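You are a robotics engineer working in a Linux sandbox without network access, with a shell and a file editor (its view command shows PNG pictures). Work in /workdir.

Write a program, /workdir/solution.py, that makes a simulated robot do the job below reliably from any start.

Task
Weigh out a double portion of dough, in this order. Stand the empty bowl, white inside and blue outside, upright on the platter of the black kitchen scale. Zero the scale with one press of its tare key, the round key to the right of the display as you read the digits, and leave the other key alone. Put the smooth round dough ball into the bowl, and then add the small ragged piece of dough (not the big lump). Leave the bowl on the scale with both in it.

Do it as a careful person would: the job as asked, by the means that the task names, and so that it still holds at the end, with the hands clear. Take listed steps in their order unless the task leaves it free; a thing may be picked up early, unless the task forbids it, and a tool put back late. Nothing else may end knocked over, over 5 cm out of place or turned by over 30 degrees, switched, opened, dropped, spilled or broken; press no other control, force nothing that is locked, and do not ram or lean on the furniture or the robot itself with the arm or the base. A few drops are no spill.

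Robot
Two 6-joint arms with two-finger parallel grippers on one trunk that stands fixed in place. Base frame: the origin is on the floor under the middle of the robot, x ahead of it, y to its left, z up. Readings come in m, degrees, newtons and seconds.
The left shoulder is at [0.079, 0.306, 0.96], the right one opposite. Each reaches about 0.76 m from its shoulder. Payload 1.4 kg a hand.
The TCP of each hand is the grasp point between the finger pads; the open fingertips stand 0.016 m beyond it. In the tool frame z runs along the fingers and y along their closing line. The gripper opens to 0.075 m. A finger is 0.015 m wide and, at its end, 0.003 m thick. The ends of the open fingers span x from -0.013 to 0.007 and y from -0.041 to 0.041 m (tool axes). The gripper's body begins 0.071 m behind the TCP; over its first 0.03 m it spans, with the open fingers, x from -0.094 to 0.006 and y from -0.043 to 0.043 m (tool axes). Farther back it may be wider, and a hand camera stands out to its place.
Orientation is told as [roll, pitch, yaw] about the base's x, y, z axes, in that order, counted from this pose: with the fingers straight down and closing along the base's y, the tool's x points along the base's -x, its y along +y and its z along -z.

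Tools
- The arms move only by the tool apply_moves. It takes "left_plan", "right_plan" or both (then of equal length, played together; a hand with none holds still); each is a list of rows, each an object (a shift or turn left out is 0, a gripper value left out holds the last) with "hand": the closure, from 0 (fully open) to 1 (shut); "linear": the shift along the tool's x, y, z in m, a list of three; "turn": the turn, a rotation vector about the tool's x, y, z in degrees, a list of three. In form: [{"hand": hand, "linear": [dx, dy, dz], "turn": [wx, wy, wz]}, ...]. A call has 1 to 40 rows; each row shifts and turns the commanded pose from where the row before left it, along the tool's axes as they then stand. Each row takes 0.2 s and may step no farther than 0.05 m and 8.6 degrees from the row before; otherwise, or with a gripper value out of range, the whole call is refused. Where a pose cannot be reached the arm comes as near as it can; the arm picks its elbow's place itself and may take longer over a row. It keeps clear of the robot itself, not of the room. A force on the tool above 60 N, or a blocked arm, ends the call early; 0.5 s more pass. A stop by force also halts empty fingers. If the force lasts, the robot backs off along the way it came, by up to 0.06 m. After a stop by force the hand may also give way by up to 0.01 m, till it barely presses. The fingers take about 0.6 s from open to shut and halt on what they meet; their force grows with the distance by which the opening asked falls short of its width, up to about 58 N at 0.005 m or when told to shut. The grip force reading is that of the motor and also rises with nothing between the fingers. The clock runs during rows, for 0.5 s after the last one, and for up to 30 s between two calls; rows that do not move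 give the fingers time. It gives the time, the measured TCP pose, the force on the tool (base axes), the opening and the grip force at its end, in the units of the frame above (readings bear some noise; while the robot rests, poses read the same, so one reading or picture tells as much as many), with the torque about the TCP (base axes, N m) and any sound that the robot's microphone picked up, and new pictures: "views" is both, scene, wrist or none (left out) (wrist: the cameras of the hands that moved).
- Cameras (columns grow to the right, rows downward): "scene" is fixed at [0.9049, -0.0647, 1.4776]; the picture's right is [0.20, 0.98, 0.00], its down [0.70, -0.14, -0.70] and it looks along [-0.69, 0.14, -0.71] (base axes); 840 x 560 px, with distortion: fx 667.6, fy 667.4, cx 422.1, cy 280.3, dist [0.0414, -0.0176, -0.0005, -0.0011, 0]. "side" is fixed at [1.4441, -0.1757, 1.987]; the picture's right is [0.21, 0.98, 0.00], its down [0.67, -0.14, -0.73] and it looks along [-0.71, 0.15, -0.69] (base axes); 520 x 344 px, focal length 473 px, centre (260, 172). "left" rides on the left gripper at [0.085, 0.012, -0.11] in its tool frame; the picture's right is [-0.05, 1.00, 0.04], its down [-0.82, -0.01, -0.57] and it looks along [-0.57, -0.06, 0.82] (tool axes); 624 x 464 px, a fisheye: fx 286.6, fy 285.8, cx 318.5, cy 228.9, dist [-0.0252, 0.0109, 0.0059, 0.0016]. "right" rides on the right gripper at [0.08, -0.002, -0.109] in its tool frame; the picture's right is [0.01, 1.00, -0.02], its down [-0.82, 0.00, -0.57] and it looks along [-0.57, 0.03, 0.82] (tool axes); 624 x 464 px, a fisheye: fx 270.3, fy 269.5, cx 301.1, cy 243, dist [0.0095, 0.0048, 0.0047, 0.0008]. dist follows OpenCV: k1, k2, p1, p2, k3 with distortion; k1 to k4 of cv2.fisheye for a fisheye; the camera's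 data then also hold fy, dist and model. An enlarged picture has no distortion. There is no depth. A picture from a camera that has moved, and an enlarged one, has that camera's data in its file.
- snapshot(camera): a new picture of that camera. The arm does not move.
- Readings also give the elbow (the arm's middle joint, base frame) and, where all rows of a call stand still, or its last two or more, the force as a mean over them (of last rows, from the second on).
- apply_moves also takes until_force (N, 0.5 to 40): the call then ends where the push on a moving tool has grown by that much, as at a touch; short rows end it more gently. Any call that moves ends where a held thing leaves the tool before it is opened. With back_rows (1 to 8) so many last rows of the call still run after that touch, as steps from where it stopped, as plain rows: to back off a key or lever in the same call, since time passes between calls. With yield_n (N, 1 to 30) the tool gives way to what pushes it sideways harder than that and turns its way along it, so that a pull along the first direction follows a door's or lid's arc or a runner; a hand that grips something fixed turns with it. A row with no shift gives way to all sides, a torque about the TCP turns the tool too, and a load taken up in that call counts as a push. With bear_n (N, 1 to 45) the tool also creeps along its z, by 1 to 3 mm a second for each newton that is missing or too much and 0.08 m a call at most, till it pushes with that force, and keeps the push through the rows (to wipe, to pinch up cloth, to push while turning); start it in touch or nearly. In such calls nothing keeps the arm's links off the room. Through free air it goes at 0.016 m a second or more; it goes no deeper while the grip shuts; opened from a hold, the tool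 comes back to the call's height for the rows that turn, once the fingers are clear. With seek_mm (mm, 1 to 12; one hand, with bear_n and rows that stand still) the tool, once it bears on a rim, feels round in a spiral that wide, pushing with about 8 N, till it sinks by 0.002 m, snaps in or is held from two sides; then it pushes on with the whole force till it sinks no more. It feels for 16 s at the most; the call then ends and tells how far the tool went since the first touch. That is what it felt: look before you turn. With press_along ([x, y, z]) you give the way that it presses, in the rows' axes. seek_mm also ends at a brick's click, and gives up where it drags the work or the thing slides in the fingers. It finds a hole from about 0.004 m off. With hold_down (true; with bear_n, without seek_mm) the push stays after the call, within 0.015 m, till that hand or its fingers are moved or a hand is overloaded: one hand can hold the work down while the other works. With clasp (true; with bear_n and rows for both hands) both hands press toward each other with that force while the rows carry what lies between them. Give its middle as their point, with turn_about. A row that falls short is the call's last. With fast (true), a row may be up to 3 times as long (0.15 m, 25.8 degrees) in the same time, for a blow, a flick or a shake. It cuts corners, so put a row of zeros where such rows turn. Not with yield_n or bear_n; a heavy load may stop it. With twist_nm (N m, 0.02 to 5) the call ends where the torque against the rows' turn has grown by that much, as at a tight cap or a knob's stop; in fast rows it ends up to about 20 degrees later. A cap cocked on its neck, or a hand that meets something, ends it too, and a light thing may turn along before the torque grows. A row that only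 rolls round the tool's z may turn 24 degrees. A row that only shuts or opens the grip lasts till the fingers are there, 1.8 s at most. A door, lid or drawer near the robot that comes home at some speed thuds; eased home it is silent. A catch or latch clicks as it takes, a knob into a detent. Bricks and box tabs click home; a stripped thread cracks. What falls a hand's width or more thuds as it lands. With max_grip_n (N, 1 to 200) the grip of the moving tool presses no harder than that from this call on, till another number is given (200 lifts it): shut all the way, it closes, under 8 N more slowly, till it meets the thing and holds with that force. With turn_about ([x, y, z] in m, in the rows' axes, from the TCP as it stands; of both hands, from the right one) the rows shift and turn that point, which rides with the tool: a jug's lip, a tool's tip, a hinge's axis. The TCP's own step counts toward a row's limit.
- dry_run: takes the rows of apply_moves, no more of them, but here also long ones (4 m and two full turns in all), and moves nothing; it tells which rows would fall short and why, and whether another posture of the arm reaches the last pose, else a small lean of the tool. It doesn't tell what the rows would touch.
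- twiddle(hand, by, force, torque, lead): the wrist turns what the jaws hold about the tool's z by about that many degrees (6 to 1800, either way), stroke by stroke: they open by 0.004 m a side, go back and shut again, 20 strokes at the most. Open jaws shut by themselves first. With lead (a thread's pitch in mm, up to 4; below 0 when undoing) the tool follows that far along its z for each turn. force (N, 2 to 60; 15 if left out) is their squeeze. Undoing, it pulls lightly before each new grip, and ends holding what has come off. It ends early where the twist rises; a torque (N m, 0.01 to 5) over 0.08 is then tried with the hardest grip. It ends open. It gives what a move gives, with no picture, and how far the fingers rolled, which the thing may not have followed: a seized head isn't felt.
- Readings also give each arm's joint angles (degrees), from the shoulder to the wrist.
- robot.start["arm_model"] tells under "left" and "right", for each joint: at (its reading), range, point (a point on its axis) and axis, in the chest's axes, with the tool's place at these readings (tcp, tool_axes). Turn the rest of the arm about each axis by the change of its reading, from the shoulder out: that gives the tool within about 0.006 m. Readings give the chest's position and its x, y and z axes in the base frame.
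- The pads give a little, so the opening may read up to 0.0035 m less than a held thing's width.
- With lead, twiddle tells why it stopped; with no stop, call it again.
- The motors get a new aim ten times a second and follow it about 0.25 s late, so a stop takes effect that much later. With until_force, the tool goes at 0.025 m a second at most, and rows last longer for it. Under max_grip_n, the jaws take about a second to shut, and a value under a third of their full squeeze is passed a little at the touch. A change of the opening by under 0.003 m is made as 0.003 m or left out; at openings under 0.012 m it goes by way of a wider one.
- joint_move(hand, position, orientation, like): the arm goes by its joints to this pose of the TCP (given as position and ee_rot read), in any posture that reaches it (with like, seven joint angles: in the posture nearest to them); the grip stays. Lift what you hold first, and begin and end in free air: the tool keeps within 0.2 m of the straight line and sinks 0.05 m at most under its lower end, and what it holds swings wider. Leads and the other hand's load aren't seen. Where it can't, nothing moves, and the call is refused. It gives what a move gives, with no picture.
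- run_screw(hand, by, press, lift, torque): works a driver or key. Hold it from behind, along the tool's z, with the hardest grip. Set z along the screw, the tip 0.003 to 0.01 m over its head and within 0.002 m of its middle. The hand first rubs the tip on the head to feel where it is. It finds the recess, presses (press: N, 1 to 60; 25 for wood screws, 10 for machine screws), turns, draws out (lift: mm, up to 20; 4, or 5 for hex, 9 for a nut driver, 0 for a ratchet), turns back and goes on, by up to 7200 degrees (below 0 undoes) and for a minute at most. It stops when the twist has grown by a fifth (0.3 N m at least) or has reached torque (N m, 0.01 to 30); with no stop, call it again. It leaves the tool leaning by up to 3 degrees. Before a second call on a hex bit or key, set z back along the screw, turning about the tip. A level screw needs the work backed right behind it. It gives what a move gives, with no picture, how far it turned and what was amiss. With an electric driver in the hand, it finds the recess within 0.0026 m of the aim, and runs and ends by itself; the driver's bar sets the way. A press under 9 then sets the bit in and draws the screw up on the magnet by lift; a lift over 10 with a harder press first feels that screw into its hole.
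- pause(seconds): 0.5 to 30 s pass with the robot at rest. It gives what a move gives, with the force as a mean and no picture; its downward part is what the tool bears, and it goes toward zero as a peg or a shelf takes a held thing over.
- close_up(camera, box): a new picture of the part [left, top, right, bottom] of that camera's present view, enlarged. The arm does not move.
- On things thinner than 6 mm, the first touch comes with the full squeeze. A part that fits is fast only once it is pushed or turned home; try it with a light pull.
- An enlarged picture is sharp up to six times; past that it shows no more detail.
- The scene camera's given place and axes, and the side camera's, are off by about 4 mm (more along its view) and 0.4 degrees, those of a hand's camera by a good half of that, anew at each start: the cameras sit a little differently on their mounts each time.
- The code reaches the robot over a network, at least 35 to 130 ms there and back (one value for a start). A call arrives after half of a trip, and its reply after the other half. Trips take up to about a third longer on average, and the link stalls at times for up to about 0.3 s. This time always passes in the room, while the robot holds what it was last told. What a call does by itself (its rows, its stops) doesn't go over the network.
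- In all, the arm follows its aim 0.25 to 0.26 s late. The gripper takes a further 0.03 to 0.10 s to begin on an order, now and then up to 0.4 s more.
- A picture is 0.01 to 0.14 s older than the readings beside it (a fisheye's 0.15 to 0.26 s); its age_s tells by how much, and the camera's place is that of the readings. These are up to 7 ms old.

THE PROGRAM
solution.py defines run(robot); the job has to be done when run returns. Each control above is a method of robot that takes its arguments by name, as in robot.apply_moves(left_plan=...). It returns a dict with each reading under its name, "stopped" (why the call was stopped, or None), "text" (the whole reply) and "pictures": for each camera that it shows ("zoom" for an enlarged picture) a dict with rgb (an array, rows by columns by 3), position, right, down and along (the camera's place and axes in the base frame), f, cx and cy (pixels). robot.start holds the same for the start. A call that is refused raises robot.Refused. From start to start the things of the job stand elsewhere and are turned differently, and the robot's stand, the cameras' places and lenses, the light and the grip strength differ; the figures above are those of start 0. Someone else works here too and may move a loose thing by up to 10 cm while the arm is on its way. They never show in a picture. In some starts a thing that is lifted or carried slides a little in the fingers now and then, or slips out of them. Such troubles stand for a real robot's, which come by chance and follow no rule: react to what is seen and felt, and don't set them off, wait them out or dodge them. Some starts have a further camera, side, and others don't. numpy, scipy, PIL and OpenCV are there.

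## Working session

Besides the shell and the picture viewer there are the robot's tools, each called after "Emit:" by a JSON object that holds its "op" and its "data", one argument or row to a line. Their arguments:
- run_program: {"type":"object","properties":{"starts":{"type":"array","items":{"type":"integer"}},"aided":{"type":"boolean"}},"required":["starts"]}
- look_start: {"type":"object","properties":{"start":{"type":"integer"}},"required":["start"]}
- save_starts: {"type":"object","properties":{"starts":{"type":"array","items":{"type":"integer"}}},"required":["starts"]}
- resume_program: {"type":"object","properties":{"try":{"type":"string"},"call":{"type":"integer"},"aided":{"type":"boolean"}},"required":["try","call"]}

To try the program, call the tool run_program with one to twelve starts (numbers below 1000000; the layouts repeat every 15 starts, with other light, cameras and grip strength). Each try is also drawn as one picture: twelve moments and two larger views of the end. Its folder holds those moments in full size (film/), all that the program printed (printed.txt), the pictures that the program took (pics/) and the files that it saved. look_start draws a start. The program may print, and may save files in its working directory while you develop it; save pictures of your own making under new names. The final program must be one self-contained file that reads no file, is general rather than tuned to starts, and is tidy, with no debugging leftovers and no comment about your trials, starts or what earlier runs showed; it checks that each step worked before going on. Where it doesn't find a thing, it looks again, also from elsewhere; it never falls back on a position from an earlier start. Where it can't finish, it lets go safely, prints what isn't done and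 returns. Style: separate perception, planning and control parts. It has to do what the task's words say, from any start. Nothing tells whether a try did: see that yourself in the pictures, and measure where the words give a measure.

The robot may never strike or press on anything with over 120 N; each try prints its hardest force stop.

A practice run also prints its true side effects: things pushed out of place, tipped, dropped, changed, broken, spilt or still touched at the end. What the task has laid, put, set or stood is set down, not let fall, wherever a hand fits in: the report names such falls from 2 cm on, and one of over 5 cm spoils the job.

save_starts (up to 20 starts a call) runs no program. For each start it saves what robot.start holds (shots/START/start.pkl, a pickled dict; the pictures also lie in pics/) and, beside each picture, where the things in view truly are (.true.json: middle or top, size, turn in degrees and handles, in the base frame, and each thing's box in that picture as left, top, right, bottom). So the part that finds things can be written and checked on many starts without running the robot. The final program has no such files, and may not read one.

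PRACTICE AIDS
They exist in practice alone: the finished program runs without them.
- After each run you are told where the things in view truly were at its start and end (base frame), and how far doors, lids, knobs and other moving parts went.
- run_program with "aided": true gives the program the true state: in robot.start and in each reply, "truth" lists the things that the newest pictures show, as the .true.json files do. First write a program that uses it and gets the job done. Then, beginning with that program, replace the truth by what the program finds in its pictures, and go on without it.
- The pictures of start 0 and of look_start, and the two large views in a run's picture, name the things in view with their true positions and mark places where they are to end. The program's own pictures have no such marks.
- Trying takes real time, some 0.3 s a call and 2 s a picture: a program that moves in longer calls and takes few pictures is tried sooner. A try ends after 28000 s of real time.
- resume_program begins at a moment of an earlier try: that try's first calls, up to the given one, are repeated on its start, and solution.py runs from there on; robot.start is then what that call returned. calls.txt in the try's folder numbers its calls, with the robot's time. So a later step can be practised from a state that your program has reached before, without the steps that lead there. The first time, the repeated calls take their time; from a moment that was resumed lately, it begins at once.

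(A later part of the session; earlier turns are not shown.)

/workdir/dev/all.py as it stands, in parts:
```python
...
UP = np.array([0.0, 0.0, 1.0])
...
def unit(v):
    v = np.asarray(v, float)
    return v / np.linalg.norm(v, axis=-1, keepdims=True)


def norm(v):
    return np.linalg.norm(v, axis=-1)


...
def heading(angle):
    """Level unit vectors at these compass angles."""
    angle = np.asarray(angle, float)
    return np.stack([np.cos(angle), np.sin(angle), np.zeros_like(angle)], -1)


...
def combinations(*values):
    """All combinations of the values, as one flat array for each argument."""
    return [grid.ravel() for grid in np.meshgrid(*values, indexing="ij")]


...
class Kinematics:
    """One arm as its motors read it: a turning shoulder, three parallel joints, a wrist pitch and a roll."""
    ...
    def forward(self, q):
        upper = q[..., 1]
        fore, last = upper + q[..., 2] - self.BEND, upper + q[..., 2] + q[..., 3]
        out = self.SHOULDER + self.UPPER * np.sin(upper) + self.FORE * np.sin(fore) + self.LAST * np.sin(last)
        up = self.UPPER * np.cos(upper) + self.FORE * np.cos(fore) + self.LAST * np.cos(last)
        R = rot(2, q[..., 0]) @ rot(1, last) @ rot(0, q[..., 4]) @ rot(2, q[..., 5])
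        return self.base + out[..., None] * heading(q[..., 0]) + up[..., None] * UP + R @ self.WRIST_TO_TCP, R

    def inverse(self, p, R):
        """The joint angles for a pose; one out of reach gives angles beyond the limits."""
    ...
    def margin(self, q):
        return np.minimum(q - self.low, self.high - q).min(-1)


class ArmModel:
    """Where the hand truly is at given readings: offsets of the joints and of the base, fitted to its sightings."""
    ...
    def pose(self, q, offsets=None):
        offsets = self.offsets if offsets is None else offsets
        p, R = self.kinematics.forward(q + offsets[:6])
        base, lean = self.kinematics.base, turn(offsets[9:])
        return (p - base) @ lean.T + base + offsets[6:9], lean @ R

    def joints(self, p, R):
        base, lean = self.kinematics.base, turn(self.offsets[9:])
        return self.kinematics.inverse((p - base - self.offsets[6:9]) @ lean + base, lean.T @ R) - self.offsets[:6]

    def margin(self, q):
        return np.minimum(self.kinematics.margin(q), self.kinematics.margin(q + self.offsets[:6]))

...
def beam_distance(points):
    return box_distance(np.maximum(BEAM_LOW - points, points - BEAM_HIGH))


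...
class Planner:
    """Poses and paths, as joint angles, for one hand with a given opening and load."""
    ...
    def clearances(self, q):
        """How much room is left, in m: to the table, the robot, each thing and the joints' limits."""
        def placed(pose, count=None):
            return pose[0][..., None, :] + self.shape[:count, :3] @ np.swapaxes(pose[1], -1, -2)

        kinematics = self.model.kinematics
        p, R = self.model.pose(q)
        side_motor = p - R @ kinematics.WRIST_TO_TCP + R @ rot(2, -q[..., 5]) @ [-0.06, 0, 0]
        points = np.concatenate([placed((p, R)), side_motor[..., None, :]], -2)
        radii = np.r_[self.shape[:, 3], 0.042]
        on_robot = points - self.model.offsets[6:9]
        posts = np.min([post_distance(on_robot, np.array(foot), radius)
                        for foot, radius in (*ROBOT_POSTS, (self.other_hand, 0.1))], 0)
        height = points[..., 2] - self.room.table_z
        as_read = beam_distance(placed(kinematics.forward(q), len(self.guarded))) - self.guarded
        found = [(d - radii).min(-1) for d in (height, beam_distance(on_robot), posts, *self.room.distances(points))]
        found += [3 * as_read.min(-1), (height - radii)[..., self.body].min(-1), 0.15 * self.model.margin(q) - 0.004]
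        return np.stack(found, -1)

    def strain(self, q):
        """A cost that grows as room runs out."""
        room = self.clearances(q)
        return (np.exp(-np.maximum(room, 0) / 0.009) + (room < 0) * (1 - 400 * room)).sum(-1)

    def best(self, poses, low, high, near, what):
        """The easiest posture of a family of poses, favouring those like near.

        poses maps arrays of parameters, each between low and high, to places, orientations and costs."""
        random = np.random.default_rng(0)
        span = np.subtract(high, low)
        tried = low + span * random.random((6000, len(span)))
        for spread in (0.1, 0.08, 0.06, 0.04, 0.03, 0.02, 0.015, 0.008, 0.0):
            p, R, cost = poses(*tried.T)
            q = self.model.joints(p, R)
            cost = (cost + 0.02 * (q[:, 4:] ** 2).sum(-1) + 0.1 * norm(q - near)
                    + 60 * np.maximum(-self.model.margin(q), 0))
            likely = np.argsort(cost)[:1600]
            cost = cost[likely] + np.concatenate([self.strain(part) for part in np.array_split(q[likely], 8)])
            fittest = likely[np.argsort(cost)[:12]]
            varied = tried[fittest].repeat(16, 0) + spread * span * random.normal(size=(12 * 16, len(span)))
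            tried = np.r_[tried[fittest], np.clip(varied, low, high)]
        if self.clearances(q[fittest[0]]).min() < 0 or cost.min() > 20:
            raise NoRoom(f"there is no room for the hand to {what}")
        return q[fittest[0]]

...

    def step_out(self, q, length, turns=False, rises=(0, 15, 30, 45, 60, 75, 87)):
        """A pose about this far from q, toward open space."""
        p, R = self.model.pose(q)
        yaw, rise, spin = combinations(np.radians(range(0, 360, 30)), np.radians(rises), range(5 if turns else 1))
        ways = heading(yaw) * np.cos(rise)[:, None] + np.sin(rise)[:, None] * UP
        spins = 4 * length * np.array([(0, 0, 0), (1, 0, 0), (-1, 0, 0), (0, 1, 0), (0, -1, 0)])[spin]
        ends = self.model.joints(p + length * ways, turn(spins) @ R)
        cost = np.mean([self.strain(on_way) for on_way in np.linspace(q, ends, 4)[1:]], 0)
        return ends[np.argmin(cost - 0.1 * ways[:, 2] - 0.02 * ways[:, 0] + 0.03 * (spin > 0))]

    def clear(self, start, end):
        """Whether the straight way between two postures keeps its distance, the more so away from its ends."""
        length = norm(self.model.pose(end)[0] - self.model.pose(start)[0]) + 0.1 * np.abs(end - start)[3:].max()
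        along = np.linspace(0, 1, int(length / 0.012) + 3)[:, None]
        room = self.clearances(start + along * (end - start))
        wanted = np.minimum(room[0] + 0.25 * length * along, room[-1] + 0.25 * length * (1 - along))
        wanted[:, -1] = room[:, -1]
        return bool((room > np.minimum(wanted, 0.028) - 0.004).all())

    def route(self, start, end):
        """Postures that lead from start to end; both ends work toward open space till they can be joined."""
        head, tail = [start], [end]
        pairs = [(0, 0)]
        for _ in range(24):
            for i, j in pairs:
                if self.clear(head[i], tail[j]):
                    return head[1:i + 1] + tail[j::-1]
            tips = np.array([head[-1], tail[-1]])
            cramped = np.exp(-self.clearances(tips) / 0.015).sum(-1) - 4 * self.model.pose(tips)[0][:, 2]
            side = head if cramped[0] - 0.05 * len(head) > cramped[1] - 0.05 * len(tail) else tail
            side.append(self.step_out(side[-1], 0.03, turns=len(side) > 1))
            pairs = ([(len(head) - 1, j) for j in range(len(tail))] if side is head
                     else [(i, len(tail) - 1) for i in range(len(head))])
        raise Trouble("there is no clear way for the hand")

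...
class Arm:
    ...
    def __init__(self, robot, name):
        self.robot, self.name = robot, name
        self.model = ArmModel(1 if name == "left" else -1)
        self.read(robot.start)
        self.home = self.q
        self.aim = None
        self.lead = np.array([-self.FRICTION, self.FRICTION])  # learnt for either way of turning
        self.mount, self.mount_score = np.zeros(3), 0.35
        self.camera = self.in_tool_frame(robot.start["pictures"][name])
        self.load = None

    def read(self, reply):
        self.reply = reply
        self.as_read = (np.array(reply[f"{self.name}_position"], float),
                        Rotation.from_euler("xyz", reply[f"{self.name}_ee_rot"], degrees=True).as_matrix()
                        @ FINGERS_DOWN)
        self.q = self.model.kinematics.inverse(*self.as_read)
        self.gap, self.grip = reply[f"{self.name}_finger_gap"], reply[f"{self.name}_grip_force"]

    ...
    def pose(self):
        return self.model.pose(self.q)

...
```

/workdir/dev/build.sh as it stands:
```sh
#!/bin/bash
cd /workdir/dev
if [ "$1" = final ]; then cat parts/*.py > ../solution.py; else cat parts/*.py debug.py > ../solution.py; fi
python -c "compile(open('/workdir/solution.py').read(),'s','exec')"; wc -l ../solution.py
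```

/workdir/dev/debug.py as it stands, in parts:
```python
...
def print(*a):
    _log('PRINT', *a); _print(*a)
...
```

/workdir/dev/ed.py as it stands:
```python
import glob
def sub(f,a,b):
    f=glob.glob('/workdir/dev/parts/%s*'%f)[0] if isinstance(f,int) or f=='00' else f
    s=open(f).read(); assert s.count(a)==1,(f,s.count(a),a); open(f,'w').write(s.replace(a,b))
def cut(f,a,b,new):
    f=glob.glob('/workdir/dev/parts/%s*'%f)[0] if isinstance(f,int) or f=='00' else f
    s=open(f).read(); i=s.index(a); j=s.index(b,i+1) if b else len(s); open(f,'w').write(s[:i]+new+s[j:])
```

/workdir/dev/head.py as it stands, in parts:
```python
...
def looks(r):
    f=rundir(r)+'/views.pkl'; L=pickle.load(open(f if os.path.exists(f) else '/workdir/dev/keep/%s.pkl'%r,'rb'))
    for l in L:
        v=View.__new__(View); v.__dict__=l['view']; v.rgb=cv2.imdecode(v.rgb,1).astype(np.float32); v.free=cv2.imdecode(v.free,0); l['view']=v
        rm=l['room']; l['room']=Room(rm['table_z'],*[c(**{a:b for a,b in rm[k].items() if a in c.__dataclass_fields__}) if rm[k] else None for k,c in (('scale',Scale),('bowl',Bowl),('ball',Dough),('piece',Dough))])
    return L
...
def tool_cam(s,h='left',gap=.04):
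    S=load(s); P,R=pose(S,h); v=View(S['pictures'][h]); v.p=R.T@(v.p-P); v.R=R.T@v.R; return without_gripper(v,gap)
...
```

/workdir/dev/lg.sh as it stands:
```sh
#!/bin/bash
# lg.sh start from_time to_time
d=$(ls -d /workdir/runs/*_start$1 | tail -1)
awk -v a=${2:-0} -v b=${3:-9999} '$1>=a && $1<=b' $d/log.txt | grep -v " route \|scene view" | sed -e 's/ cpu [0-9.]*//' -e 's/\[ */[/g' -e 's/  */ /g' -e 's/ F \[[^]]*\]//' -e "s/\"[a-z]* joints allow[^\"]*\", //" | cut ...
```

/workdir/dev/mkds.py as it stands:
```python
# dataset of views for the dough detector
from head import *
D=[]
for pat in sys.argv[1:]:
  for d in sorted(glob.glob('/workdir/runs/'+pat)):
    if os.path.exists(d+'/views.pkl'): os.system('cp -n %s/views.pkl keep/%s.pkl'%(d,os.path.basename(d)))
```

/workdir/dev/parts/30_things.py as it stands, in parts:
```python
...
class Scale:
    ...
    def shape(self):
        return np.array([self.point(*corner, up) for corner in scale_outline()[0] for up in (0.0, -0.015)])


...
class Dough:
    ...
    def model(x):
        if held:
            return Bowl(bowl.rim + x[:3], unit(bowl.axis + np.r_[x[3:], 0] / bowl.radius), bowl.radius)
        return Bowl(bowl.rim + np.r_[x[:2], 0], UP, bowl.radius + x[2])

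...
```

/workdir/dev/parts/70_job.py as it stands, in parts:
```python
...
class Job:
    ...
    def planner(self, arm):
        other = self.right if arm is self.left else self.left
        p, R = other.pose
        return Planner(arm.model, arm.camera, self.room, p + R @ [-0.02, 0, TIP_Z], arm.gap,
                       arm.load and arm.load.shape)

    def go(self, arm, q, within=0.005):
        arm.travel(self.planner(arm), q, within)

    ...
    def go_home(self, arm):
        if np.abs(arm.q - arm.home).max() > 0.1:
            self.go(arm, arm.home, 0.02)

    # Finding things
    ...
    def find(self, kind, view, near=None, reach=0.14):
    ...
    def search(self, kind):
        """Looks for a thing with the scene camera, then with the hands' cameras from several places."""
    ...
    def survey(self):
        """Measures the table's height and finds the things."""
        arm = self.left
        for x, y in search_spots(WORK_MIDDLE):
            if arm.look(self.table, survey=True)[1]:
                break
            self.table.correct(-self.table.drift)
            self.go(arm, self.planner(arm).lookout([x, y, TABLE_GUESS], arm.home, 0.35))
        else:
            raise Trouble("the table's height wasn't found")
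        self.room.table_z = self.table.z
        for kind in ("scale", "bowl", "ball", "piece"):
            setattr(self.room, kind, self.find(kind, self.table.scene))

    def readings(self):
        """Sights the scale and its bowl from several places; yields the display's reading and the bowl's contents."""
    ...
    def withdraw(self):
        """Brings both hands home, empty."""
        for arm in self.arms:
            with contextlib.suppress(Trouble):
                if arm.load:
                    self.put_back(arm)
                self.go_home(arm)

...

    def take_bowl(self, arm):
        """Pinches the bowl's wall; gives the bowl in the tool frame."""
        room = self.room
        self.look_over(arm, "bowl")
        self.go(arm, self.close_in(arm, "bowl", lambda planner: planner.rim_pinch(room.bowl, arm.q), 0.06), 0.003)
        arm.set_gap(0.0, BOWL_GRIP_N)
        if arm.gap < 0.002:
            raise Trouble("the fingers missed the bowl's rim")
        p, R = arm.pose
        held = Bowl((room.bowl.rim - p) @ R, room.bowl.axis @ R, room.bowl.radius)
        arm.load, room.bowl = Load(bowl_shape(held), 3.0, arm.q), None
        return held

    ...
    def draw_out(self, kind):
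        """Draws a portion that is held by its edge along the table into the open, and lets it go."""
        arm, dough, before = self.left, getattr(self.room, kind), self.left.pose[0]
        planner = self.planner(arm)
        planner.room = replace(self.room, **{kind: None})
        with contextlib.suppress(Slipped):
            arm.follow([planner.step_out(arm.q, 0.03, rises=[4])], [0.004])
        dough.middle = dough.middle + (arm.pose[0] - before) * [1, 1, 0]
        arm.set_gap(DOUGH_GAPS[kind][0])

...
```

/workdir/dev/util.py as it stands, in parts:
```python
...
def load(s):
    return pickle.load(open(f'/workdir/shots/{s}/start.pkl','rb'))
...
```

```bash
cd /workdir/dev; python mkds.py '029*' >/dev/null 2>&1; ./lg.sh 25 45 135 | grep -v sink | cut -c1-190 | head -70
```

```text
 46.5 #51 truth moved cereal bowl [0.336, -0.095, 0.778] 1
 46.5 #51 == release
 48.8 #54 grip 0.0296 0.2
 48.8 #55 DRY right hand would fall short: row 8 (row 8: joint 4 at its end (1 is at the shoulder); short by 0.01 m and 0.0 degrees; no clear posture reaches the last pos
 50.8 #57 DRY right hand would fall short: row 3, 4 (row 3: joint 4 at its end (1 is at the shoulder); short by 0.006 m and 0.0 degrees; no clear posture reaches the last
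 51.9 #59 DRY right hand would fall short: row 2, 3 (row 2: joint 4 at its end (1 is at the shoulder); short by 0.007 m and 0.0 degrees; no clear posture reaches the last
 52.7 #61 DRY right hand would fall short: row 2, 3 (row 2: joint 4 at its end (1 is at the shoulder); short by 0.007 m and 0.0 degrees; no clear posture reaches the last
 54.4 #63 look 5 right ok area 0.019 jump [-0.4 0.3 -0.1] tcp [407.9 -76. 119.1]
 54.4 #63 find bowl hand [334.1 -98.7 808.3] err [-1.9 -3.7 30.3] score 1.00
 54.4 #63 PRINT Trouble: there is no clear way for the hand.
 54.4 #63 == withdraw
 54.4 #63 == place_bowl
 54.4 #63 == search bowl
 54.4 #64 find bowl scene NONE
 54.4 #64 plan look [-25 39 91 38 -3 -4] ypr [-16 -10 0] clear [74 156 66 88 100 124 161 91 484 138 126]
 74.4 #67 truth moved cereal bowl [0.35, -0.088, 0.778] 0
 74.4 #67 arrived [-3.8 -1.5 4.1] gap 0.0749 0.0
 75.2 #68 truth moved cereal bowl [0.344, -0.088, 0.778] 0
 75.2 #68 look 6 left ok area 0.026 jump [2.3 -2.6 0.6] tcp [439.9 134.1 92.6]
 75.2 #68 find bowl hand [342.5 -94.1 808.3] err [-1.5 -6.1 30.3] score 0.68
 75.2 #68 == search scale
 75.2 #69 find scale scene [294.7 12.1 734.3] err [0.7 -0.9 -2.7] score 1.89
 75.2 #69 == readings
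 75.2 #69 plan look [-25 36 90 61 12 -51] ypr [32 16 0] clear [122 155 39 102 101 73 117 111 466 161 63]
 79.9 #71 arrived [3.6 -1.4 -1.7] gap 0.0749 0.0
 80.7 #72 look 7 left ok area 0.064 jump [1.9 1.5 -1.1] tcp [357.5 90.2 135.9]
 80.7 #72 find bowl hand [342.7 -90.8 808.3] err [-1.3 -2.8 30.3] score 0.90
 80.7 #72 find scale hand [293.9 12.5 734.3] err [-0.1 -0.5 -2.7] score 1.89
 80.7 #72 find bowl hand [342.7 -90.8 808.3] err [-1.3 -2.8 30.3] score 0.90
 80.7 #72 contents 0 0
 80.7 #72 == tare
 80.7 #72 == press_key
 82.8 #73 grip 0.0 37.2
 82.8 #73 plan press the key [-37 34 123 12 18 -92] ypr [57 20 -7] clear [27 69 30 5 69 34 68 62 166 59 53]
 82.8 #74 DRY left hand would fall short: row 4, 5, 6 (row 4: the arm would meet the other arm; short by 0.009 m and 2.0 degrees; no clear posture reaches the last pose f
 85.6 #77 PRINT Trouble: the left arm was held up on its way.
 85.6 #77 == withdraw
 89.2 #79 arrived [-1.2 2.8 -0.3] gap 0.0 37.7
 89.2 #79 == search bowl
 89.2 #80 find bowl scene NONE
 89.2 #80 plan look [-24 37 92 39 -3 -1] ypr [-19 -10 0] clear [81 161 87 128 142 152 167 88 491 144 120]
102.6 #82 arrived [-2.3 -2.1 0.9] gap 0.0 37.4
103.4 #83 look 8 left ok area 0.024 jump [-2.4 -2.7 0.4] tcp [433.5 136.7 100.2]
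103.4 #83 find bowl hand [341. -95.9 808.3] err [-3. -7.9 30.3] score 0.67
103.4 #83 == search scale
103.4 #84 find scale scene [294.7 12.1 734.3] err [0.7 -0.9 -2.7] score 1.89
103.4 #84 == tare
103.4 #84 == press_key
105.1 #85 grip 0.0 37.1
105.1 #85 plan press the key [-38 33 125 9 15 -89] ypr [52 17 -11] clear [27 55 30 5 69 34 72 64 130 61 60]
105.1 #86 DRY left hand would fall short: row 8, 9, 10, 11, 12, 13 (row 8: the arm would meet the other arm; short by 0.006 m and 3.0 degrees; no clear posture reaches th
108.7 #89 PRINT Trouble: the left arm was held up on its way.
108.7 #89 == withdraw
114.6 #91 arrived [1. -0.7 -3.3] gap 0.0 37.4
114.6 #91 == search bowl
114.6 #92 find bowl scene NONE
114.6 #92 plan look [-82 41 75 68 -35 84] ypr [-162 33 0] clear [184 47 25 162 209 85 275 297 138 195 45]
```

View /workdir/runs/029_start25/film.png

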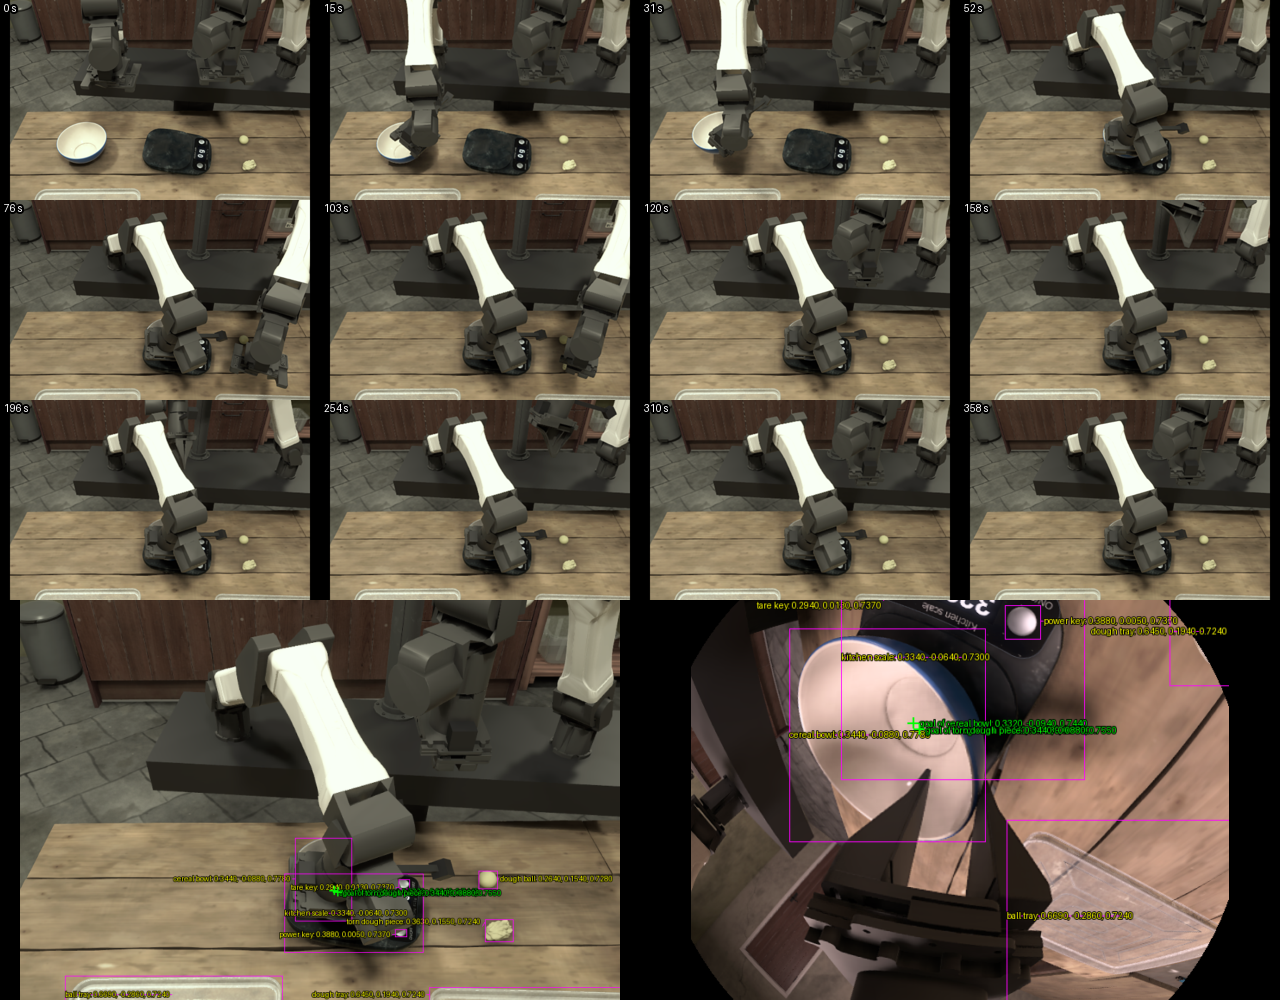

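```bash
cd /workdir/dev; ./lg.sh 25 0 46 | grep "plan\|held\|TEXT\|truth" | cut -c1-170; echo; ./lg.sh 16 | grep -B12 -A3 "PRINT Trouble" | grep -v grip| cut -c1-170; echo; ./lg.sh 59 | grep -B16 -A1 "PRINT Trouble" | cut -c1-170
```

```text
 5.1 #4 plan take the bowl [8 36 112 32 23 31] ypr [-21 -12 -20] clear [27 118 162 87 235 15 371 380 348 79 142]
 5.1 #4 plan look [-11 33 89 62 0 3] ypr [-14 5 0] clear [135 194 191 197 345 67 506 490 574 188 63]
 10.2 #8 plan take the bowl [9 36 111 34 24 32] ypr [-24 -11 -20] clear [27 125 162 89 236 14 370 376 358 80 133]
 14.8 #11 plan take the bowl [8 37 108 37 24 37] ypr [-29 -11 -20] clear [27 134 160 95 237 15 367 369 397 79 127]
 22.2 #16 truth moved cereal bowl [0.357, -0.362, 0.751] 1
 24.5 #19 truth moved cereal bowl [0.36, -0.36, 0.752] 1
 25.7 #21 truth moved cereal bowl [0.36, -0.36, 0.771] 1
 26.5 #22 held [361.6 -361.3 801.4] [-0.009 -0.011 1. ] ([-2.5, -8.1, 0.1], [0.007, -0.014, 1.0], 1.0)
 26.5 #22 plan set the bowl down [29 54 64 84 4 113] ypr [-85 -12 -20] clear [60 92 39 38 75 197 193 660 142 2]
 29.7 #24 truth moved cereal bowl [0.361, -0.36, 0.784] 1
 31.0 #26 truth moved cereal bowl [0.36, -0.356, 0.798] 3
 32.2 #28 truth moved cereal bowl [0.36, -0.318, 0.798] 5
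 33.5 #30 truth moved cereal bowl [0.361, -0.262, 0.799] 6
 34.9 #32 truth moved cereal bowl [0.357, -0.201, 0.803] 6
 36.1 #34 truth moved cereal bowl [0.349, -0.146, 0.806] 4
 37.4 #36 truth moved cereal bowl [0.34, -0.093, 0.809] 0
 38.2 #37 held [335.3 -98.3 840. ] [-0.01 -0.001 1. ] ([0.6, 1.4, -1.5], [-0.01, 0.014, 1.0], 1.0)
 38.2 #37 plan set the bowl down [30 56 65 80 4 109] ypr [-79 -11 -20] clear [36 90 48 14 57 190 184 643 119 13]
 41.1 #39 truth moved cereal bowl [0.34, -0.094, 0.797] 1
 42.2 #41 truth moved cereal bowl [0.34, -0.093, 0.786] 1
 43.1 #43 truth moved cereal bowl [0.339, -0.094, 0.783] 1

202.7 #168 depth 6.6 [0.2 0. 9.4]
210.9 #176 truth moved torn dough piece [0.361, 0.088, 0.809] None
210.9 #176 arrived [0.3 0.4 -0.1] gap 0.0147 0.7
211.7 #177 look 18 left ok area 0.049 jump [-0.9 0.8 -1. ] tcp [362. 91.3 103.5]
211.7 #177 find piece hand NONE
211.7 #177 == put_dough piece
211.7 #177 PRINT Trouble: there is no room for the hand to set the dough down.
211.7 #177 == withdraw
211.7 #177 == put_back
216.2 #179 truth moved torn dough piece [0.374, 0.166, 0.725] None

151.0 #123 plan take the dough piece [-6 34 138 25 -12 35] ypr [-38 20 -2] clear [2 14 73 18 36 44 99 10 67 36 92]
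157.1 #125 arrived [1.4 0.5 0.2] gap 0.0502 0.1
157.9 #126 look 15 left ok area 0.050 jump [0.2 -0.4 -1. ] tcp [219.4 342.7 49.1]
157.9 #126 find piece hand [213.8 344.5 719.7] err [-2.2 3.5 -0.3] score 0.72
157.9 #126 plan take the dough piece [-7 34 139 25 -13 36] ypr [-40 20 -1] clear [3 16 74 17 37 40 99 11 72 36 90]
161.2 #128 arrived [-1.3 -0.5 1. ] gap 0.0502 0.1
161.2 #128 depth 7.4 [-1. 1.3 8.6]
162.2 #129 grip 0.029 0.2
163.5 #130 grip 0.0261 0.0
165.0 #131 grip 0.0234 0.4
166.5 #132 grip 0.0208 0.5
168.1 #133 grip 0.0155 1.5
169.4 #134 grip 0.0158 0.2
174.7 #136 arrived [3.5 1.8 0.8] gap 0.0155 0.1
175.5 #137 look 16 left ok area 0.116 jump [-0.4 -0. 0.4] tcp [286.3 359.5 89.3]
175.5 #137 find piece hand [210. 340.6 719.7] err [-2. 2.6 -2.3] score 0.66
175.5 #137 PRINT Trouble: the dough piece stayed on the table.
175.5 #137 == withdraw
```

```bash
cd /workdir/dev; cat > t_sq.py <<'E'
import glob,re,sys
for f in sorted(sum((glob.glob('../runs/%s/log.txt'%p) for p in sys.argv[1:]),[])):
    t=open(f).read(); out=[]
    for m in re.finditer(r'((?:.* grip [\d.]+ [-\d.]+\n){4,})((?:.*\n){1,8})',t):
        g=re.findall(r'grip ([\d.]+) ([-\d.]+)',m[1])[-3:]; a=re.search(r'gap ([\d.]+) ([-\d.]+)',m[2])
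        out.append(' '.join('%.1f/%s'%(float(x)*1e3,y) for x,y in g+([a.groups()] if a else []))+(' STAYED' if 'stayed' in m[2] else ' DRAW' if 'draw_out' in m[2] else ''))
    print(f[8:-8],' | '.join(out))
E
python t_sq.py '029*' '023*' '021*'
cat > t_f1.py <<'E'
from head import *
def planner_at(l,side=1,other=(.3,-.35,.96),load=None):
    m=ArmModel(side); m.offsets=l['offsets']; cam=tool_cam(0); cam.p,cam.R=l['cam']
    return Planner(m,cam,l['room'],np.array(other),l['gap'],load)
if __name__=='__main__':
    l=looks('029_start25')[5]; pl=planner_at(l,-1,(.3,.39,.96)); S=load(25)
    home=pl.model.kinematics.inverse(*pose(S,'right')); print(S['left_position'],np.degrees(home)); pl.other_hand=np.array(S['left_position'])+[.02,0,-.016]
    q=l['q']; print((pl.clearances(home)*1e3).round())
    for i in range(8):
        print(np.degrees(q).round(),pl.model.pose(q)[0],(pl.clearances(q)*1e3).round(),pl.clear(q,home)); q=pl.step_out(q,.03,i>0)
E
python t_f1.py
```

```text
021_start1 23.6/0.5 18.8/1.4 18.8/0.8 18.4/0.7 | 20.0/0.6 17.2/3.3 15.2/1.0 15.2/1.1
021_start10 21.4/0.3 16.3/1.9 16.2/1.3 16.2/0.2 | 20.8/0.3 18.2/0.7 18.2/0.1 18.2/0.4
021_start11 22.6/1.0 20.0/0.8 20.0/0.5 20.0/0.4 | 21.1/1.0 16.3/0.9 16.3/1.3 16.3/0.5
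021_start13 27.3/0.0 22.4/0.6 22.4/0.6 22.4/0.7 | 21.9/0.9 17.0/2.0 17.0/1.2 17.0/1.2
021_start2 23.4/1.2 19.6/1.2 19.6/0.3 19.6/0.5 | 21.6/1.2 17.8/0.6 17.8/1.6 17.6/0.7
021_start3 22.9/0.7 19.1/1.6 18.9/1.1 18.9/0.7 | 21.1/1.0 17.3/1.7 17.3/1.0 17.1/0.5
021_start5 23.2/0.2 19.3/1.0 19.3/0.5 19.3/0.8 | 21.4/0.4 17.7/1.5 17.7/0.6 17.7/0.5
021_start6 21.3/0.3 18.6/0.5 18.6/0.8 18.6/0.2 | 19.8/0.2 14.4/1.9 14.4/0.8 14.4/0.9
021_start7 22.7/0.9 18.9/2.0 18.9/0.9 18.5/0.1 | 21.0/1.0 17.1/1.5 17.1/0.8 17.1/0.7
021_start9 19.1/0.2 14.5/3.3 14.5/1.8 14.3/1.6 | 17.5/0.4 14.5/0.9 14.5/1.4 14.5/0.0 STAYED | 22.5/0.8 17.7/1.3 17.7/1.7 17.7/0.5
023_start14 23.0/0.8 19.2/1.7 19.2/1.3 19.2/0.3 | 21.1/0.1 17.5/1.2 17.3/0.8 17.3/0.8
023_start19 23.0/0.6 19.1/0.9 19.1/0.7 19.1/0.9 | 21.1/0.6 17.5/1.4 17.2/1.1 17.2/0.4
023_start26 23.4/0.8 19.6/1.4 19.6/1.1 19.6/0.1 | 21.7/1.0 17.8/1.3 17.8/1.2 17.8/0.2
023_start27 25.1/0.1 20.2/0.8 20.0/0.3 20.0/0.0 | 18.9/0.1 14.3/2.2 14.3/2.0 14.1/0.6
023_start29 
023_start33 22.5/0.2 17.9/1.5 17.8/1.4 17.6/0.1 | 19.0/1.1 14.3/1.8 14.1/1.4 14.1/0.6
023_start42 22.2/0.1 17.4/2.0 17.4/1.4 17.0/0.9 | 20.4/0.2 15.5/1.8 15.5/1.1 15.5/0.5
023_start44 
029_start16 23.1/0.2 19.2/1.3 19.2/0.2 19.2/0.8 | 18.6/1.1 14.7/2.0 14.7/1.5 14.7/0.7 | 16.8/0.1 13.8/0.7 13.8/0.8 13.8/0.4
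029_start17 23.2/0.7 19.7/2.2 19.7/1.6 19.4/1.1 | 18.6/1.0 15.1/1.9 14.9/0.9 14.9/0.0
029_start20 21.3/0.1 16.2/1.9 16.2/1.2 15.9/1.5 | 20.7/0.4 15.9/2.0 15.9/1.3 15.6/0.9
029_start22 23.1/0.4 19.3/0.9 19.2/0.6 41.2/0.1 DRAW | 24.2/0.3 20.4/0.7 20.3/0.7 20.3/0.9 | 21.5/0.9 17.8/1.3 17.7/1.1 17.6/0.8
029_start23 26.9/0.4 22.2/1.3 22.2/1.2 22.2/1.0 | 19.5/0.9 14.8/1.8 14.4/1.6 14.4/0.9
029_start24 22.6/0.4 18.0/1.3 18.0/0.8 17.7/1.1 | 19.2/1.2 14.6/2.2 14.3/1.5 14.3/0.3
029_start25 
029_start29 23.2/0.1 19.4/1.3 19.4/0.7 DRAW | 24.5/0.2 20.5/0.6 20.5/0.5 20.3/0.7 | 21.8/1.0 17.8/1.7 17.8/0.9 17.8/0.5
029_start44 23.7/0.5 19.7/0.8 19.7/0.5 40.6/0.1 DRAW | 22.7/1.1 19.0/1.4 19.0/1.9 18.9/0.8 | 21.1/1.0 17.3/1.6 17.3/1.6 17.3/0.5
029_start48 26.6/0.3 21.7/0.7 21.7/0.3 21.7/0.4 | 18.9/0.9 14.3/2.5 14.3/1.7 14.0/0.5
029_start59 24.8/0.6 22.1/0.9 22.1/0.2 22.1/0.5 | 20.8/0.5 15.5/1.5 15.8/0.2 15.5/0.1 STAYED | 16.8/0.0 11.9/2.3 11.9/1.4 11.6/1.1
029_start74 23.3/0.8 18.5/0.9 18.5/0.6 18.5/0.5 | 21.6/1.3 17.8/1.6 17.8/1.1 17.6/0.8
[0.2724, 0.0226, 0.9767] [12.7959  8.5328 96.3022 74.8592 -0.4433 12.7962]
[246. 177. 112. 228. 306. 155. 425. 428. 532. 301.  26.]
[ 31.  56.  57.  87.   5. 108.] [ 0.4079 -0.076   0.8314] [ 97. 218.  26.  75.  95.  11. 253. 217. 645. 150.  -6.] False
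[ 31.  48.  73.  80.   5. 108.] [ 0.3819 -0.091   0.8314] [ 97. 192.  17.  75. 102.   9. 247. 220. 567. 150.  12.] False
[ 31.  41.  85.  75.   5. 108.] [ 0.3559 -0.106   0.8314] [ 97. 166.  17.  75. 116.  28. 243. 226. 490. 150.  15.] False
[ 29.  40.  88.  78.   2. 105.] [ 0.33   -0.121   0.8314] [ 96. 139.  19.  74. 135.  34. 244. 233. 408. 144.  19.] False
[ 27.  35.  97.  74.   4. 103.] [ 0.315  -0.1469  0.8314] [ 96. 124.  19.  74. 161.  15. 256. 251. 364. 144.  28.] False
[ 29.  40.  88.  78.   2. 105.] [ 0.33   -0.121   0.8314] [ 96. 139.  19.  74. 135.  34. 244. 233. 408. 144.  19.] False
[ 27.  35.  97.  74.   4. 103.] [ 0.315  -0.1469  0.8314] [ 96. 124.  19.  74. 161.  15. 256. 251. 364. 144.  28.] False
[ 29.  40.  88.  78.   2. 105.] [ 0.33   -0.121   0.8314] [ 96. 139.  19.  74. 135.  34. 244. 233. 408. 144.  19.] False
```

```bash
cd /workdir/dev; cat > t_f2.py <<'E'
from t_f1 import *
L=looks('029_start16'); l=L[18]; d=L[17]['room'].piece; print(d,l['room'].ball,l['room'].bowl)
print(open('../runs/029_start16/log.txt').read().count('set the dough'))
for x in open('../runs/029_start16/log.txt'):
    if 'plan set the dough' in x or 'plan take the dough piece' in x: print(re.sub(' +',' ',x)[:150].strip())
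for s in range(15): S=load(s); print(np.round(S['left_position'],2),np.round(S['right_position'],2),end=' ')
E
python t_f2.py; ./lg.sh 22 | grep -B12 -A22 "draw_out" | grep "plan take\|depth\|DRY\|truth\|arrived" | cut -c1-150
```

```text
Dough(kind='piece', middle=array([0.3762, 0.169 , 0.7266]), angle=np.float64(1.988684228164298), length=np.float64(0.04567770990772784), width=np.float64(0.029579006610930332), score=np.float64(0.7998443395197707)) Dough(kind='ball', middle=array([ 0.2962, -0.0595,  0.7691]), angle=0.0, length=0.03, width=0.03, score=0.0) Bowl(rim=array([ 0.3002, -0.0705,  0.8136]), axis=array([0., 0., 1.]), radius=np.float64(0.07260208168933033), score=np.float64(1.0))
5
142.1 #142 plan set the dough down [-55 34 110 12 8 14] ypr [-72 -25 0] clear [ 41 79 9 19 72 0 166 216 99 165] cpu 0.6
152.7 #145 plan set the dough down [-55 34 109 12 9 17] ypr [-75 -25 0] clear [ 41 79 7 19 72 0 161 224 99 166] cpu 0.6
194.8 #163 plan take the dough piece [-27 42 107 31 1 37] ypr [-65 0 0] clear [ 4 166 193 55 59 82 133 11 482 62 144] cpu 0.5
199.6 #166 plan take the dough piece [-27 42 107 31 1 36] ypr [-63 0 0] clear [ 4 160 195 55 60 83 135 11 477 62 144] cpu 0.5
252.7 #211 plan take the dough piece [-27 41 108 30 2 29] ypr [-57 -1 0] clear [ 4 149 195 57 60 85 137 16 442 63 147] cpu 0.6
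258.1 #214 plan take the dough piece [-27 41 108 30 1 32] ypr [-60 0 0] clear [ 4 154 192 55 58 82 134 16 451 63 147] cpu 0.6
276.6 #230 plan set the dough down [ -49 46 88 43 10 -107] ypr [57 10 0] clear [ 41 100 6 19 70 1 0 312 97 25] cpu 0.6
285.8 #233 plan set the dough down [ -49 47 87 43 12 -104] ypr [54 11 0] clear [ 40 96 7 18 68 0 1 302 95 33] cpu 0.6
[0.3  0.4  0.98] [ 0.32 -0.35  0.98] [0.27 0.05 1.01] [ 0.34 -0.28  0.98] [0.31 0.24 0.98] [ 0.29 -0.42  0.98] [0.31 0.4  0.99] [ 0.4  -0.3   0.88] [0.34 0.21 0.97] [ 0.28 -0.43  0.97] [0.26 0.3  1.03] [ 0.31 -0.36  0.98] [0.33 0.21 0.98] [ 0.3  -0.41  0.98] [0.28 0.18 1.  ] [ 0.29 -0.41  0.97] [0.32 0.23 0.98] [ 0.3  -0.41  0.98] [0.27 0.05 0.97] [ 0.31 -0.25  0.99] [0.27 0.03 0.98] [ 0.3  -0.25  1.01] [0.3  0.4  1.03] [ 0.32 -0.35  0.98] [0.27 0.29 1.01] [ 0.4  -0.3   0.88] [0.33 0.22 0.99] [ 0.3  -0.41  0.97] [0.3  0.36 0.97] [ 0.31 -0.36  0.97] 109.3 #98 DRY left hand would fall short: row 8 (row 8: the arm would meet the robot's body; short by 0.007 m and 0.0 degrees; no clear posture reache
113.1 #100 DRY left hand would fall short: row 2 (row 2: the arm would meet the robot's body; short by 0.007 m and 0.0 degrees; no clear posture reach
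113.9 #102 DRY left hand would fall short: row 2 (row 2: the arm would meet the robot's body; short by 0.006 m and 0.0 degrees; no clear posture reach
114.7 #104 DRY left hand would fall short: row 2 (row 2: the arm would meet the robot's body; short by 0.006 m and 0.0 degrees; no clear posture reach
115.6 #105 arrived [5.3 4.1 2.7] gap 0.041 0.1
115.6 #105 depth -1.6 [1.7 0.5 17.6]
123.0 #113 truth moved dough ball [0.2, 0.218, 0.728] None
126.5 #116 arrived [-0.7 -0.6 0.5] gap 0.0412 0.1
127.2 #117 plan take the dough ball [4 33 147 18 18 -59] ypr [63 26 6] clear [1 10 81 51 67 98 8 17 32 24 70]
131.9 #119 arrived [0.6 0.2 0.7] gap 0.0412 0.1
132.7 #120 plan take the dough ball [3 33 146 19 17 -60] ypr [63 25 7] clear [0 10 80 49 65 95 8 17 34 24 72]
136.7 #122 arrived [-0.9 -1.3 -0.2] gap 0.0412 0.1
136.7 #122 depth 8.3 [-1.3 -0.1 7.2]
```

```bash
cd /workdir/dev; ./lg.sh 22 95 112 | grep "plan take" | cut -c1-150; cat > t_f3.py <<'E'
from t_f1 import *
for d in sorted(glob.glob('../runs/%s/log.txt'%sys.argv[1])):
    r=d.split('/')[2]; ts=[float(x.split()[0]) for x in open(d) if 'DRY left' in x and "robot's body" in x]
    if not ts: continue
    L=looks(r); F=pickle.load(open('../runs/%s/joints.pkl'%r,'rb')); K=Kinematics(1); last=-99
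    for t in ts:
        if t-last<15: continue
        last=t; l=[l for l in L if l['t']<=t+.05][-1]; pl=planner_at(l); aim=[f for f in F if f[1]>t+.05][0][2]; p,R=K.forward(aim)
        W=p+pl.shape[:,:3]@R.T; dd=beam_distance(W)-pl.shape[:,3]; c=pl.shape[:,0]>.02
        print(r,t,np.degrees(aim).round(),*['%.1f %s %s'%(dd[m].min()*1e3,(pl.shape[m][dd[m].argmin(),:3]*1e3).round(),W[m][dd[m].argmin()].round(3)) for m in (c,~c)])
E
python t_f3.py '029*'
```

```text
100.2 #94 plan take the dough ball [5 36 144 24 18 -37] ypr [42 31 1] clear [7 6 38 54 72 105 7 12 10 23 76]
109.3 #97 plan take the dough ball [5 35 146 23 17 -38] ypr [43 30 1] clear [8 7 36 56 73 106 7 13 9 25 73]
029_start22 109.3 [  6.  35. 144.  25.  17. -38.] 7.6 [  88.    4. -102.] [0.161 0.217 0.873] 8.2 [  7.  44. -53.] [0.163 0.281 0.792]
029_start44 135.6 [ 18.  43. 137.  35.   5. -19.] 6.7 [  68.    8. -116.] [0.168 0.3   0.869] 8.7 [ -2.  35. -79.] [0.177 0.35  0.803]
029_start59 105.2 [ -4.  45. 135.  38.  -0. -14.] 5.6 [  61.    8. -118.] [0.167 0.276 0.87 ] 8.7 [  7.  45. -53.] [0.163 0.325 0.792]
```

```bash
cd /workdir/dev; python - <<'E'
from ed import *
sub(50,"[3 * as_read.min(-1)","[2 * as_read.min(-1)")
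sub(50,"""            cost = (cost + 0.02 * (q[:, 4:] ** 2).sum(-1) + 0.1 * norm(q - near)
                    + 60 * np.maximum(-self.model.margin(q), 0))
""","""            margin = self.model.margin(q)
            cost = (cost + 0.02 * (q[:, 4:] ** 2).sum(-1) + 0.1 * norm(q - near)
                    + 2 * np.maximum(0.25 - margin, 0) + 60 * np.maximum(-margin, 0))
""")
cut(50,"    def step_out","    def clear(",'''    def shifted(self, q, length, rises=(0, 15, 30, 45, 60, 75, 87)):
        """Postures with the hand shifted this far from q, in all directions that rise by so many degrees."""
        p, R = self.model.pose(q)
        yaw, rise = combinations(np.radians(range(0, 360, 30)), np.radians(rises))
        return self.model.joints(p + length * (heading(yaw) * np.cos(rise)[:, None] + np.sin(rise)[:, None] * UP), R)

    def roomiest(self, q, ends):
        """Of postures near q, the one with the most room on the way there; of equals, the higher one."""
        ways = unit(self.model.pose(ends)[0] - self.model.pose(q)[0])
        cost = np.mean([self.strain(on_way) for on_way in np.linspace(q, ends, 4)[1:]], 0)
        return ends[np.argmin(cost - 0.15 * ways[:, 2] - 0.02 * ways[:, 0] + 0.1 * norm(ends - q))]

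    def step_out(self, q, length):
        """The posture with the hand shifted this far from q, toward open space."""
        return self.roomiest(q, self.shifted(q, length))

''')
sub(50,"""            side.append(self.step_out(side[-1], 0.03, turns=len(side) > 1))
""","""            ends = self.shifted(side[-1], 0.03)
            if len(side) > 1:
                ends = (ends[:, None] + wrist_turns).reshape(-1, 6)
                new = norm(ends[:, None] - side).min(1) >= 0.9 * norm(ends - side[-1])
                ends = ends[new] if new.any() else ends
            side.append(self.roomiest(side[-1], ends))
""")
sub(50,"""        pairs = [(0, 0)]
""","""        pairs = [(0, 0)]
        wrist_turns = 0.1 * np.r_[np.eye(7, 6)[3:], -np.eye(6)[3:]]
""")
sub(70,"planner.step_out(arm.q, 0.03, rises=[4])","planner.roomiest(arm.q, planner.shifted(arm.q, 0.03, rises=[4]))")
sub(60,"""        self.model = ArmModel(1 if name == "left" else -1)
        self.read(robot.start)
        self.home = self.q
""","""        side = 1 if name == "left" else -1
        self.model = ArmModel(side)
        self.read(robot.start)
        self.home = np.radians([15 * side, 8, 102, 68, 0, 15 * side])  # high, and out of the other arm's way
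""")
sub(70,"""            setattr(self.room, kind, self.find(kind, self.table.scene))
""","""            setattr(self.room, kind, self.find(kind, self.table.scene))
""")
sub(70,"""    def take_bowl(self, arm):
        \"\"\"Pinches the bowl's wall; gives the bowl in the tool frame.\"\"\"
""","""    def take_bowl(self, arm):
        \"\"\"Pinches the bowl's wall; gives the bowl in the tool frame.\"\"\"
""")
sub(70,"""        if np.abs(arm.q - arm.home).max() > 0.1:
            self.go(arm, arm.home, 0.02)
""","""        if np.abs(arm.q - arm.home).max() > 0.15:
            self.go(arm, arm.home, 0.02)
""")
sub(70,"""            setattr(self.room, kind, self.find(kind, self.table.scene))
""","""            setattr(self.room, kind, self.find(kind, self.table.scene))
        self.withdraw()
""")
E
cat > t_rt.py <<'E'
from t_f1 import *
import time
# routes from every saved look to home
n=0;bad=0;ts=[];ln=[]
for r in [os.path.basename(d) for d in sorted(glob.glob('../runs/%s'%sys.argv[1]))]:
    for i,l in enumerate(looks(r)):
        side=1 if norm(Kinematics(1).forward(l['q'])[0]-l['pose'][0])<.1 else -1
        if i%2 and side>0: continue
        pl=planner_at(l,side,(.32,-.38*side,.95) if 'start25' not in r or side>0 else (.29,.02,.96)); home=np.radians([15*side,8,102,68,0,15*side]); t=time.time()
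        try: ln.append(len(pl.route(l['q'],home)))
        except Trouble: print('fail',r,i); bad+=1
        ts.append(time.time()-t)
print(len(ts),bad,np.bincount(ln),max(ts),Kinematics(1).forward(np.radians([15,8,102,68,0,15]))[0])
E
python t_rt.py '029*'
```

```text
145 0 [  0 136   6   2   0   0   0   1] 1.363297939300537 [0.3211 0.3818 0.9525]
```

```bash
cd /workdir/dev; sed -i 's/15 \* side, 8, 102, 68, 0/15 * side, 7, 98, 73, 0/' parts/60_arm.py; ./build.sh; cat > t_mv.py <<'E'
import glob,re,sys,numpy as np
for f in sorted(sum((glob.glob('../runs/%s/log.txt'%p) for p in sys.argv[1:]),[])):
    out=[];step='';held=None;seen=set()
    for x in open(f):
        if ' == ' in x: step=x.split('== ')[1].strip()
        if '== pinch_dough' in x or '== take_dough' in x: kind=x.split()[-1]
        m=re.search(r' grip ([\d.]+) ([-\d.]+)',x)
        if m: held=float(m[1])<.028 or (step in('release','put_back'))
        if 'look ' in x and step=='release': held=False
        m=re.search(r'truth moved (.*?) (\[.*\])',x)
        if m and (not held or 'scale' in m[1]) and 'key' not in m[1]: out.append('%s %s %s (%s)'%(x.split()[0],m[1],m[2],step))
        if 'TEXT' in x and ('held thing' in x or 'thud' in x): out.append(x.split()[0]+' LEFT/THUD')
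    if out: print(f[8:-8],'; '.join(out)[:330])
E
python t_mv.py '029*' '023*' '021*' '020*'
```

```text
1836 ../solution.py
020_start1 21.6 cereal bowl [0.281, -0.33, 0.751] (search bowl)
020_start12 29.7 cereal bowl [0.551, 0.018, 0.762] (search bowl); 348.5 torn dough piece [0.216, 0.393, 0.734] (add_dough piece)
020_start3 20.0 cereal bowl [0.588, -0.016, 0.763] (search bowl); 31.8 cereal bowl [0.593, -0.02, 0.765] (search bowl); 90.1 cereal bowl [0.38, 0.258, 0.792] (search bowl); 348.4 torn dough piece [0.222, 0.459, 0.737] (add_dough piece)
020_start4 12.1 cereal bowl [0.508, -0.128, 0.746] (search bowl); 12.9 cereal bowl [0.468, -0.135, 0.746] (search bowl); 26.0 cereal bowl [0.468, -0.13, 0.747] (search bowl)
020_start7 27.3 cereal bowl [0.568, -0.14, 0.75] (search bowl); 39.9 kitchen scale [0.353, 0.138, 0.729] (search bowl); 89.1 cereal bowl [0.4, 0.11, 0.778] (search bowl)
021_start1 22.7 cereal bowl [0.281, -0.331, 0.751] (search scale)
021_start10 22.4 cereal bowl [0.356, -0.362, 0.751] (search scale); 78.0 cereal bowl [0.363, -0.291, 0.751] (search scale)
021_start11 29.4 cereal bowl [0.491, -0.061, 0.76] (search scale)
021_start13 29.4 cereal bowl [0.574, -0.117, 0.745] (search scale)
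021_start2 12.5 cereal bowl [0.575, -0.088, 0.759] (search scale); 13.3 cereal bowl [0.562, -0.057, 0.759] (search scale)
021_start3 26.0 cereal bowl [0.558, 0.029, 0.763] (search scale); 149.9 torn dough piece [0.222, 0.459, 0.737] (take_dough piece)
021_start6 27.5 cereal bowl [0.526, -0.174, 0.753] (search scale); 121.8 torn dough piece [0.24, 0.325, 0.725] (take_dough ball)
021_start7 29.5 cereal bowl [0.569, -0.14, 0.751] (search scale)
021_start9 23.0 cereal bowl [0.266, -0.31, 0.746] (search scale)
023_start26 28.0 cereal bowl [0.49, -0.062, 0.761] (search scale); 108.1 dough ball [0.147, 0.388, 0.737] (take_dough ball)
023_start27 29.0 cereal bowl [0.552, 0.018, 0.761] (search scale); 167.1 torn dough piece [0.211, 0.381, 0.733] (take_dough piece)
023_start33 26.0 cereal bowl [0.559, 0.03, 0.765] (search scale)
023_start42 28.8 cereal bowl [0.552, 0.02, 0.762] (search scale)
023_start44 30.8 cereal bowl [0.434, -0.044, 0.747] (search scale)
029_start16 14.4 cereal bowl [0.254, -0.411, 0.75] (look_over bowl)
029_start17 29.2 cereal bowl [0.588, -0.108, 0.76] (look_over bowl)
029_start22 28.1 cereal bowl [0.568, -0.139, 0.751] (look_over bowl)
029_start23 31.2 cereal bowl [0.551, -0.137, 0.758] (look_over bowl)
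029_start24 26.4 cereal bowl [0.265, -0.31, 0.745] (look_over bowl); 40.3 kitchen scale [0.334, -0.062, 0.724] (look_over bowl)
029_start25 22.2 cereal bowl [0.357, -0.362, 0.751] (look_over bowl); 74.4 cereal bowl [0.35, -0.088, 0.778] (search bowl); 75.2 cereal bowl [0.344, -0.088, 0.778] (search bowl)
029_start44 31.6 cereal bowl [0.437, -0.043, 0.747] (look_over bowl)
029_start48 28.1 cereal bowl [0.558, 0.031, 0.765] (look_over bowl)
029_start59 30.9 cereal bowl [0.437, -0.044, 0.748] (look_over bowl)
```

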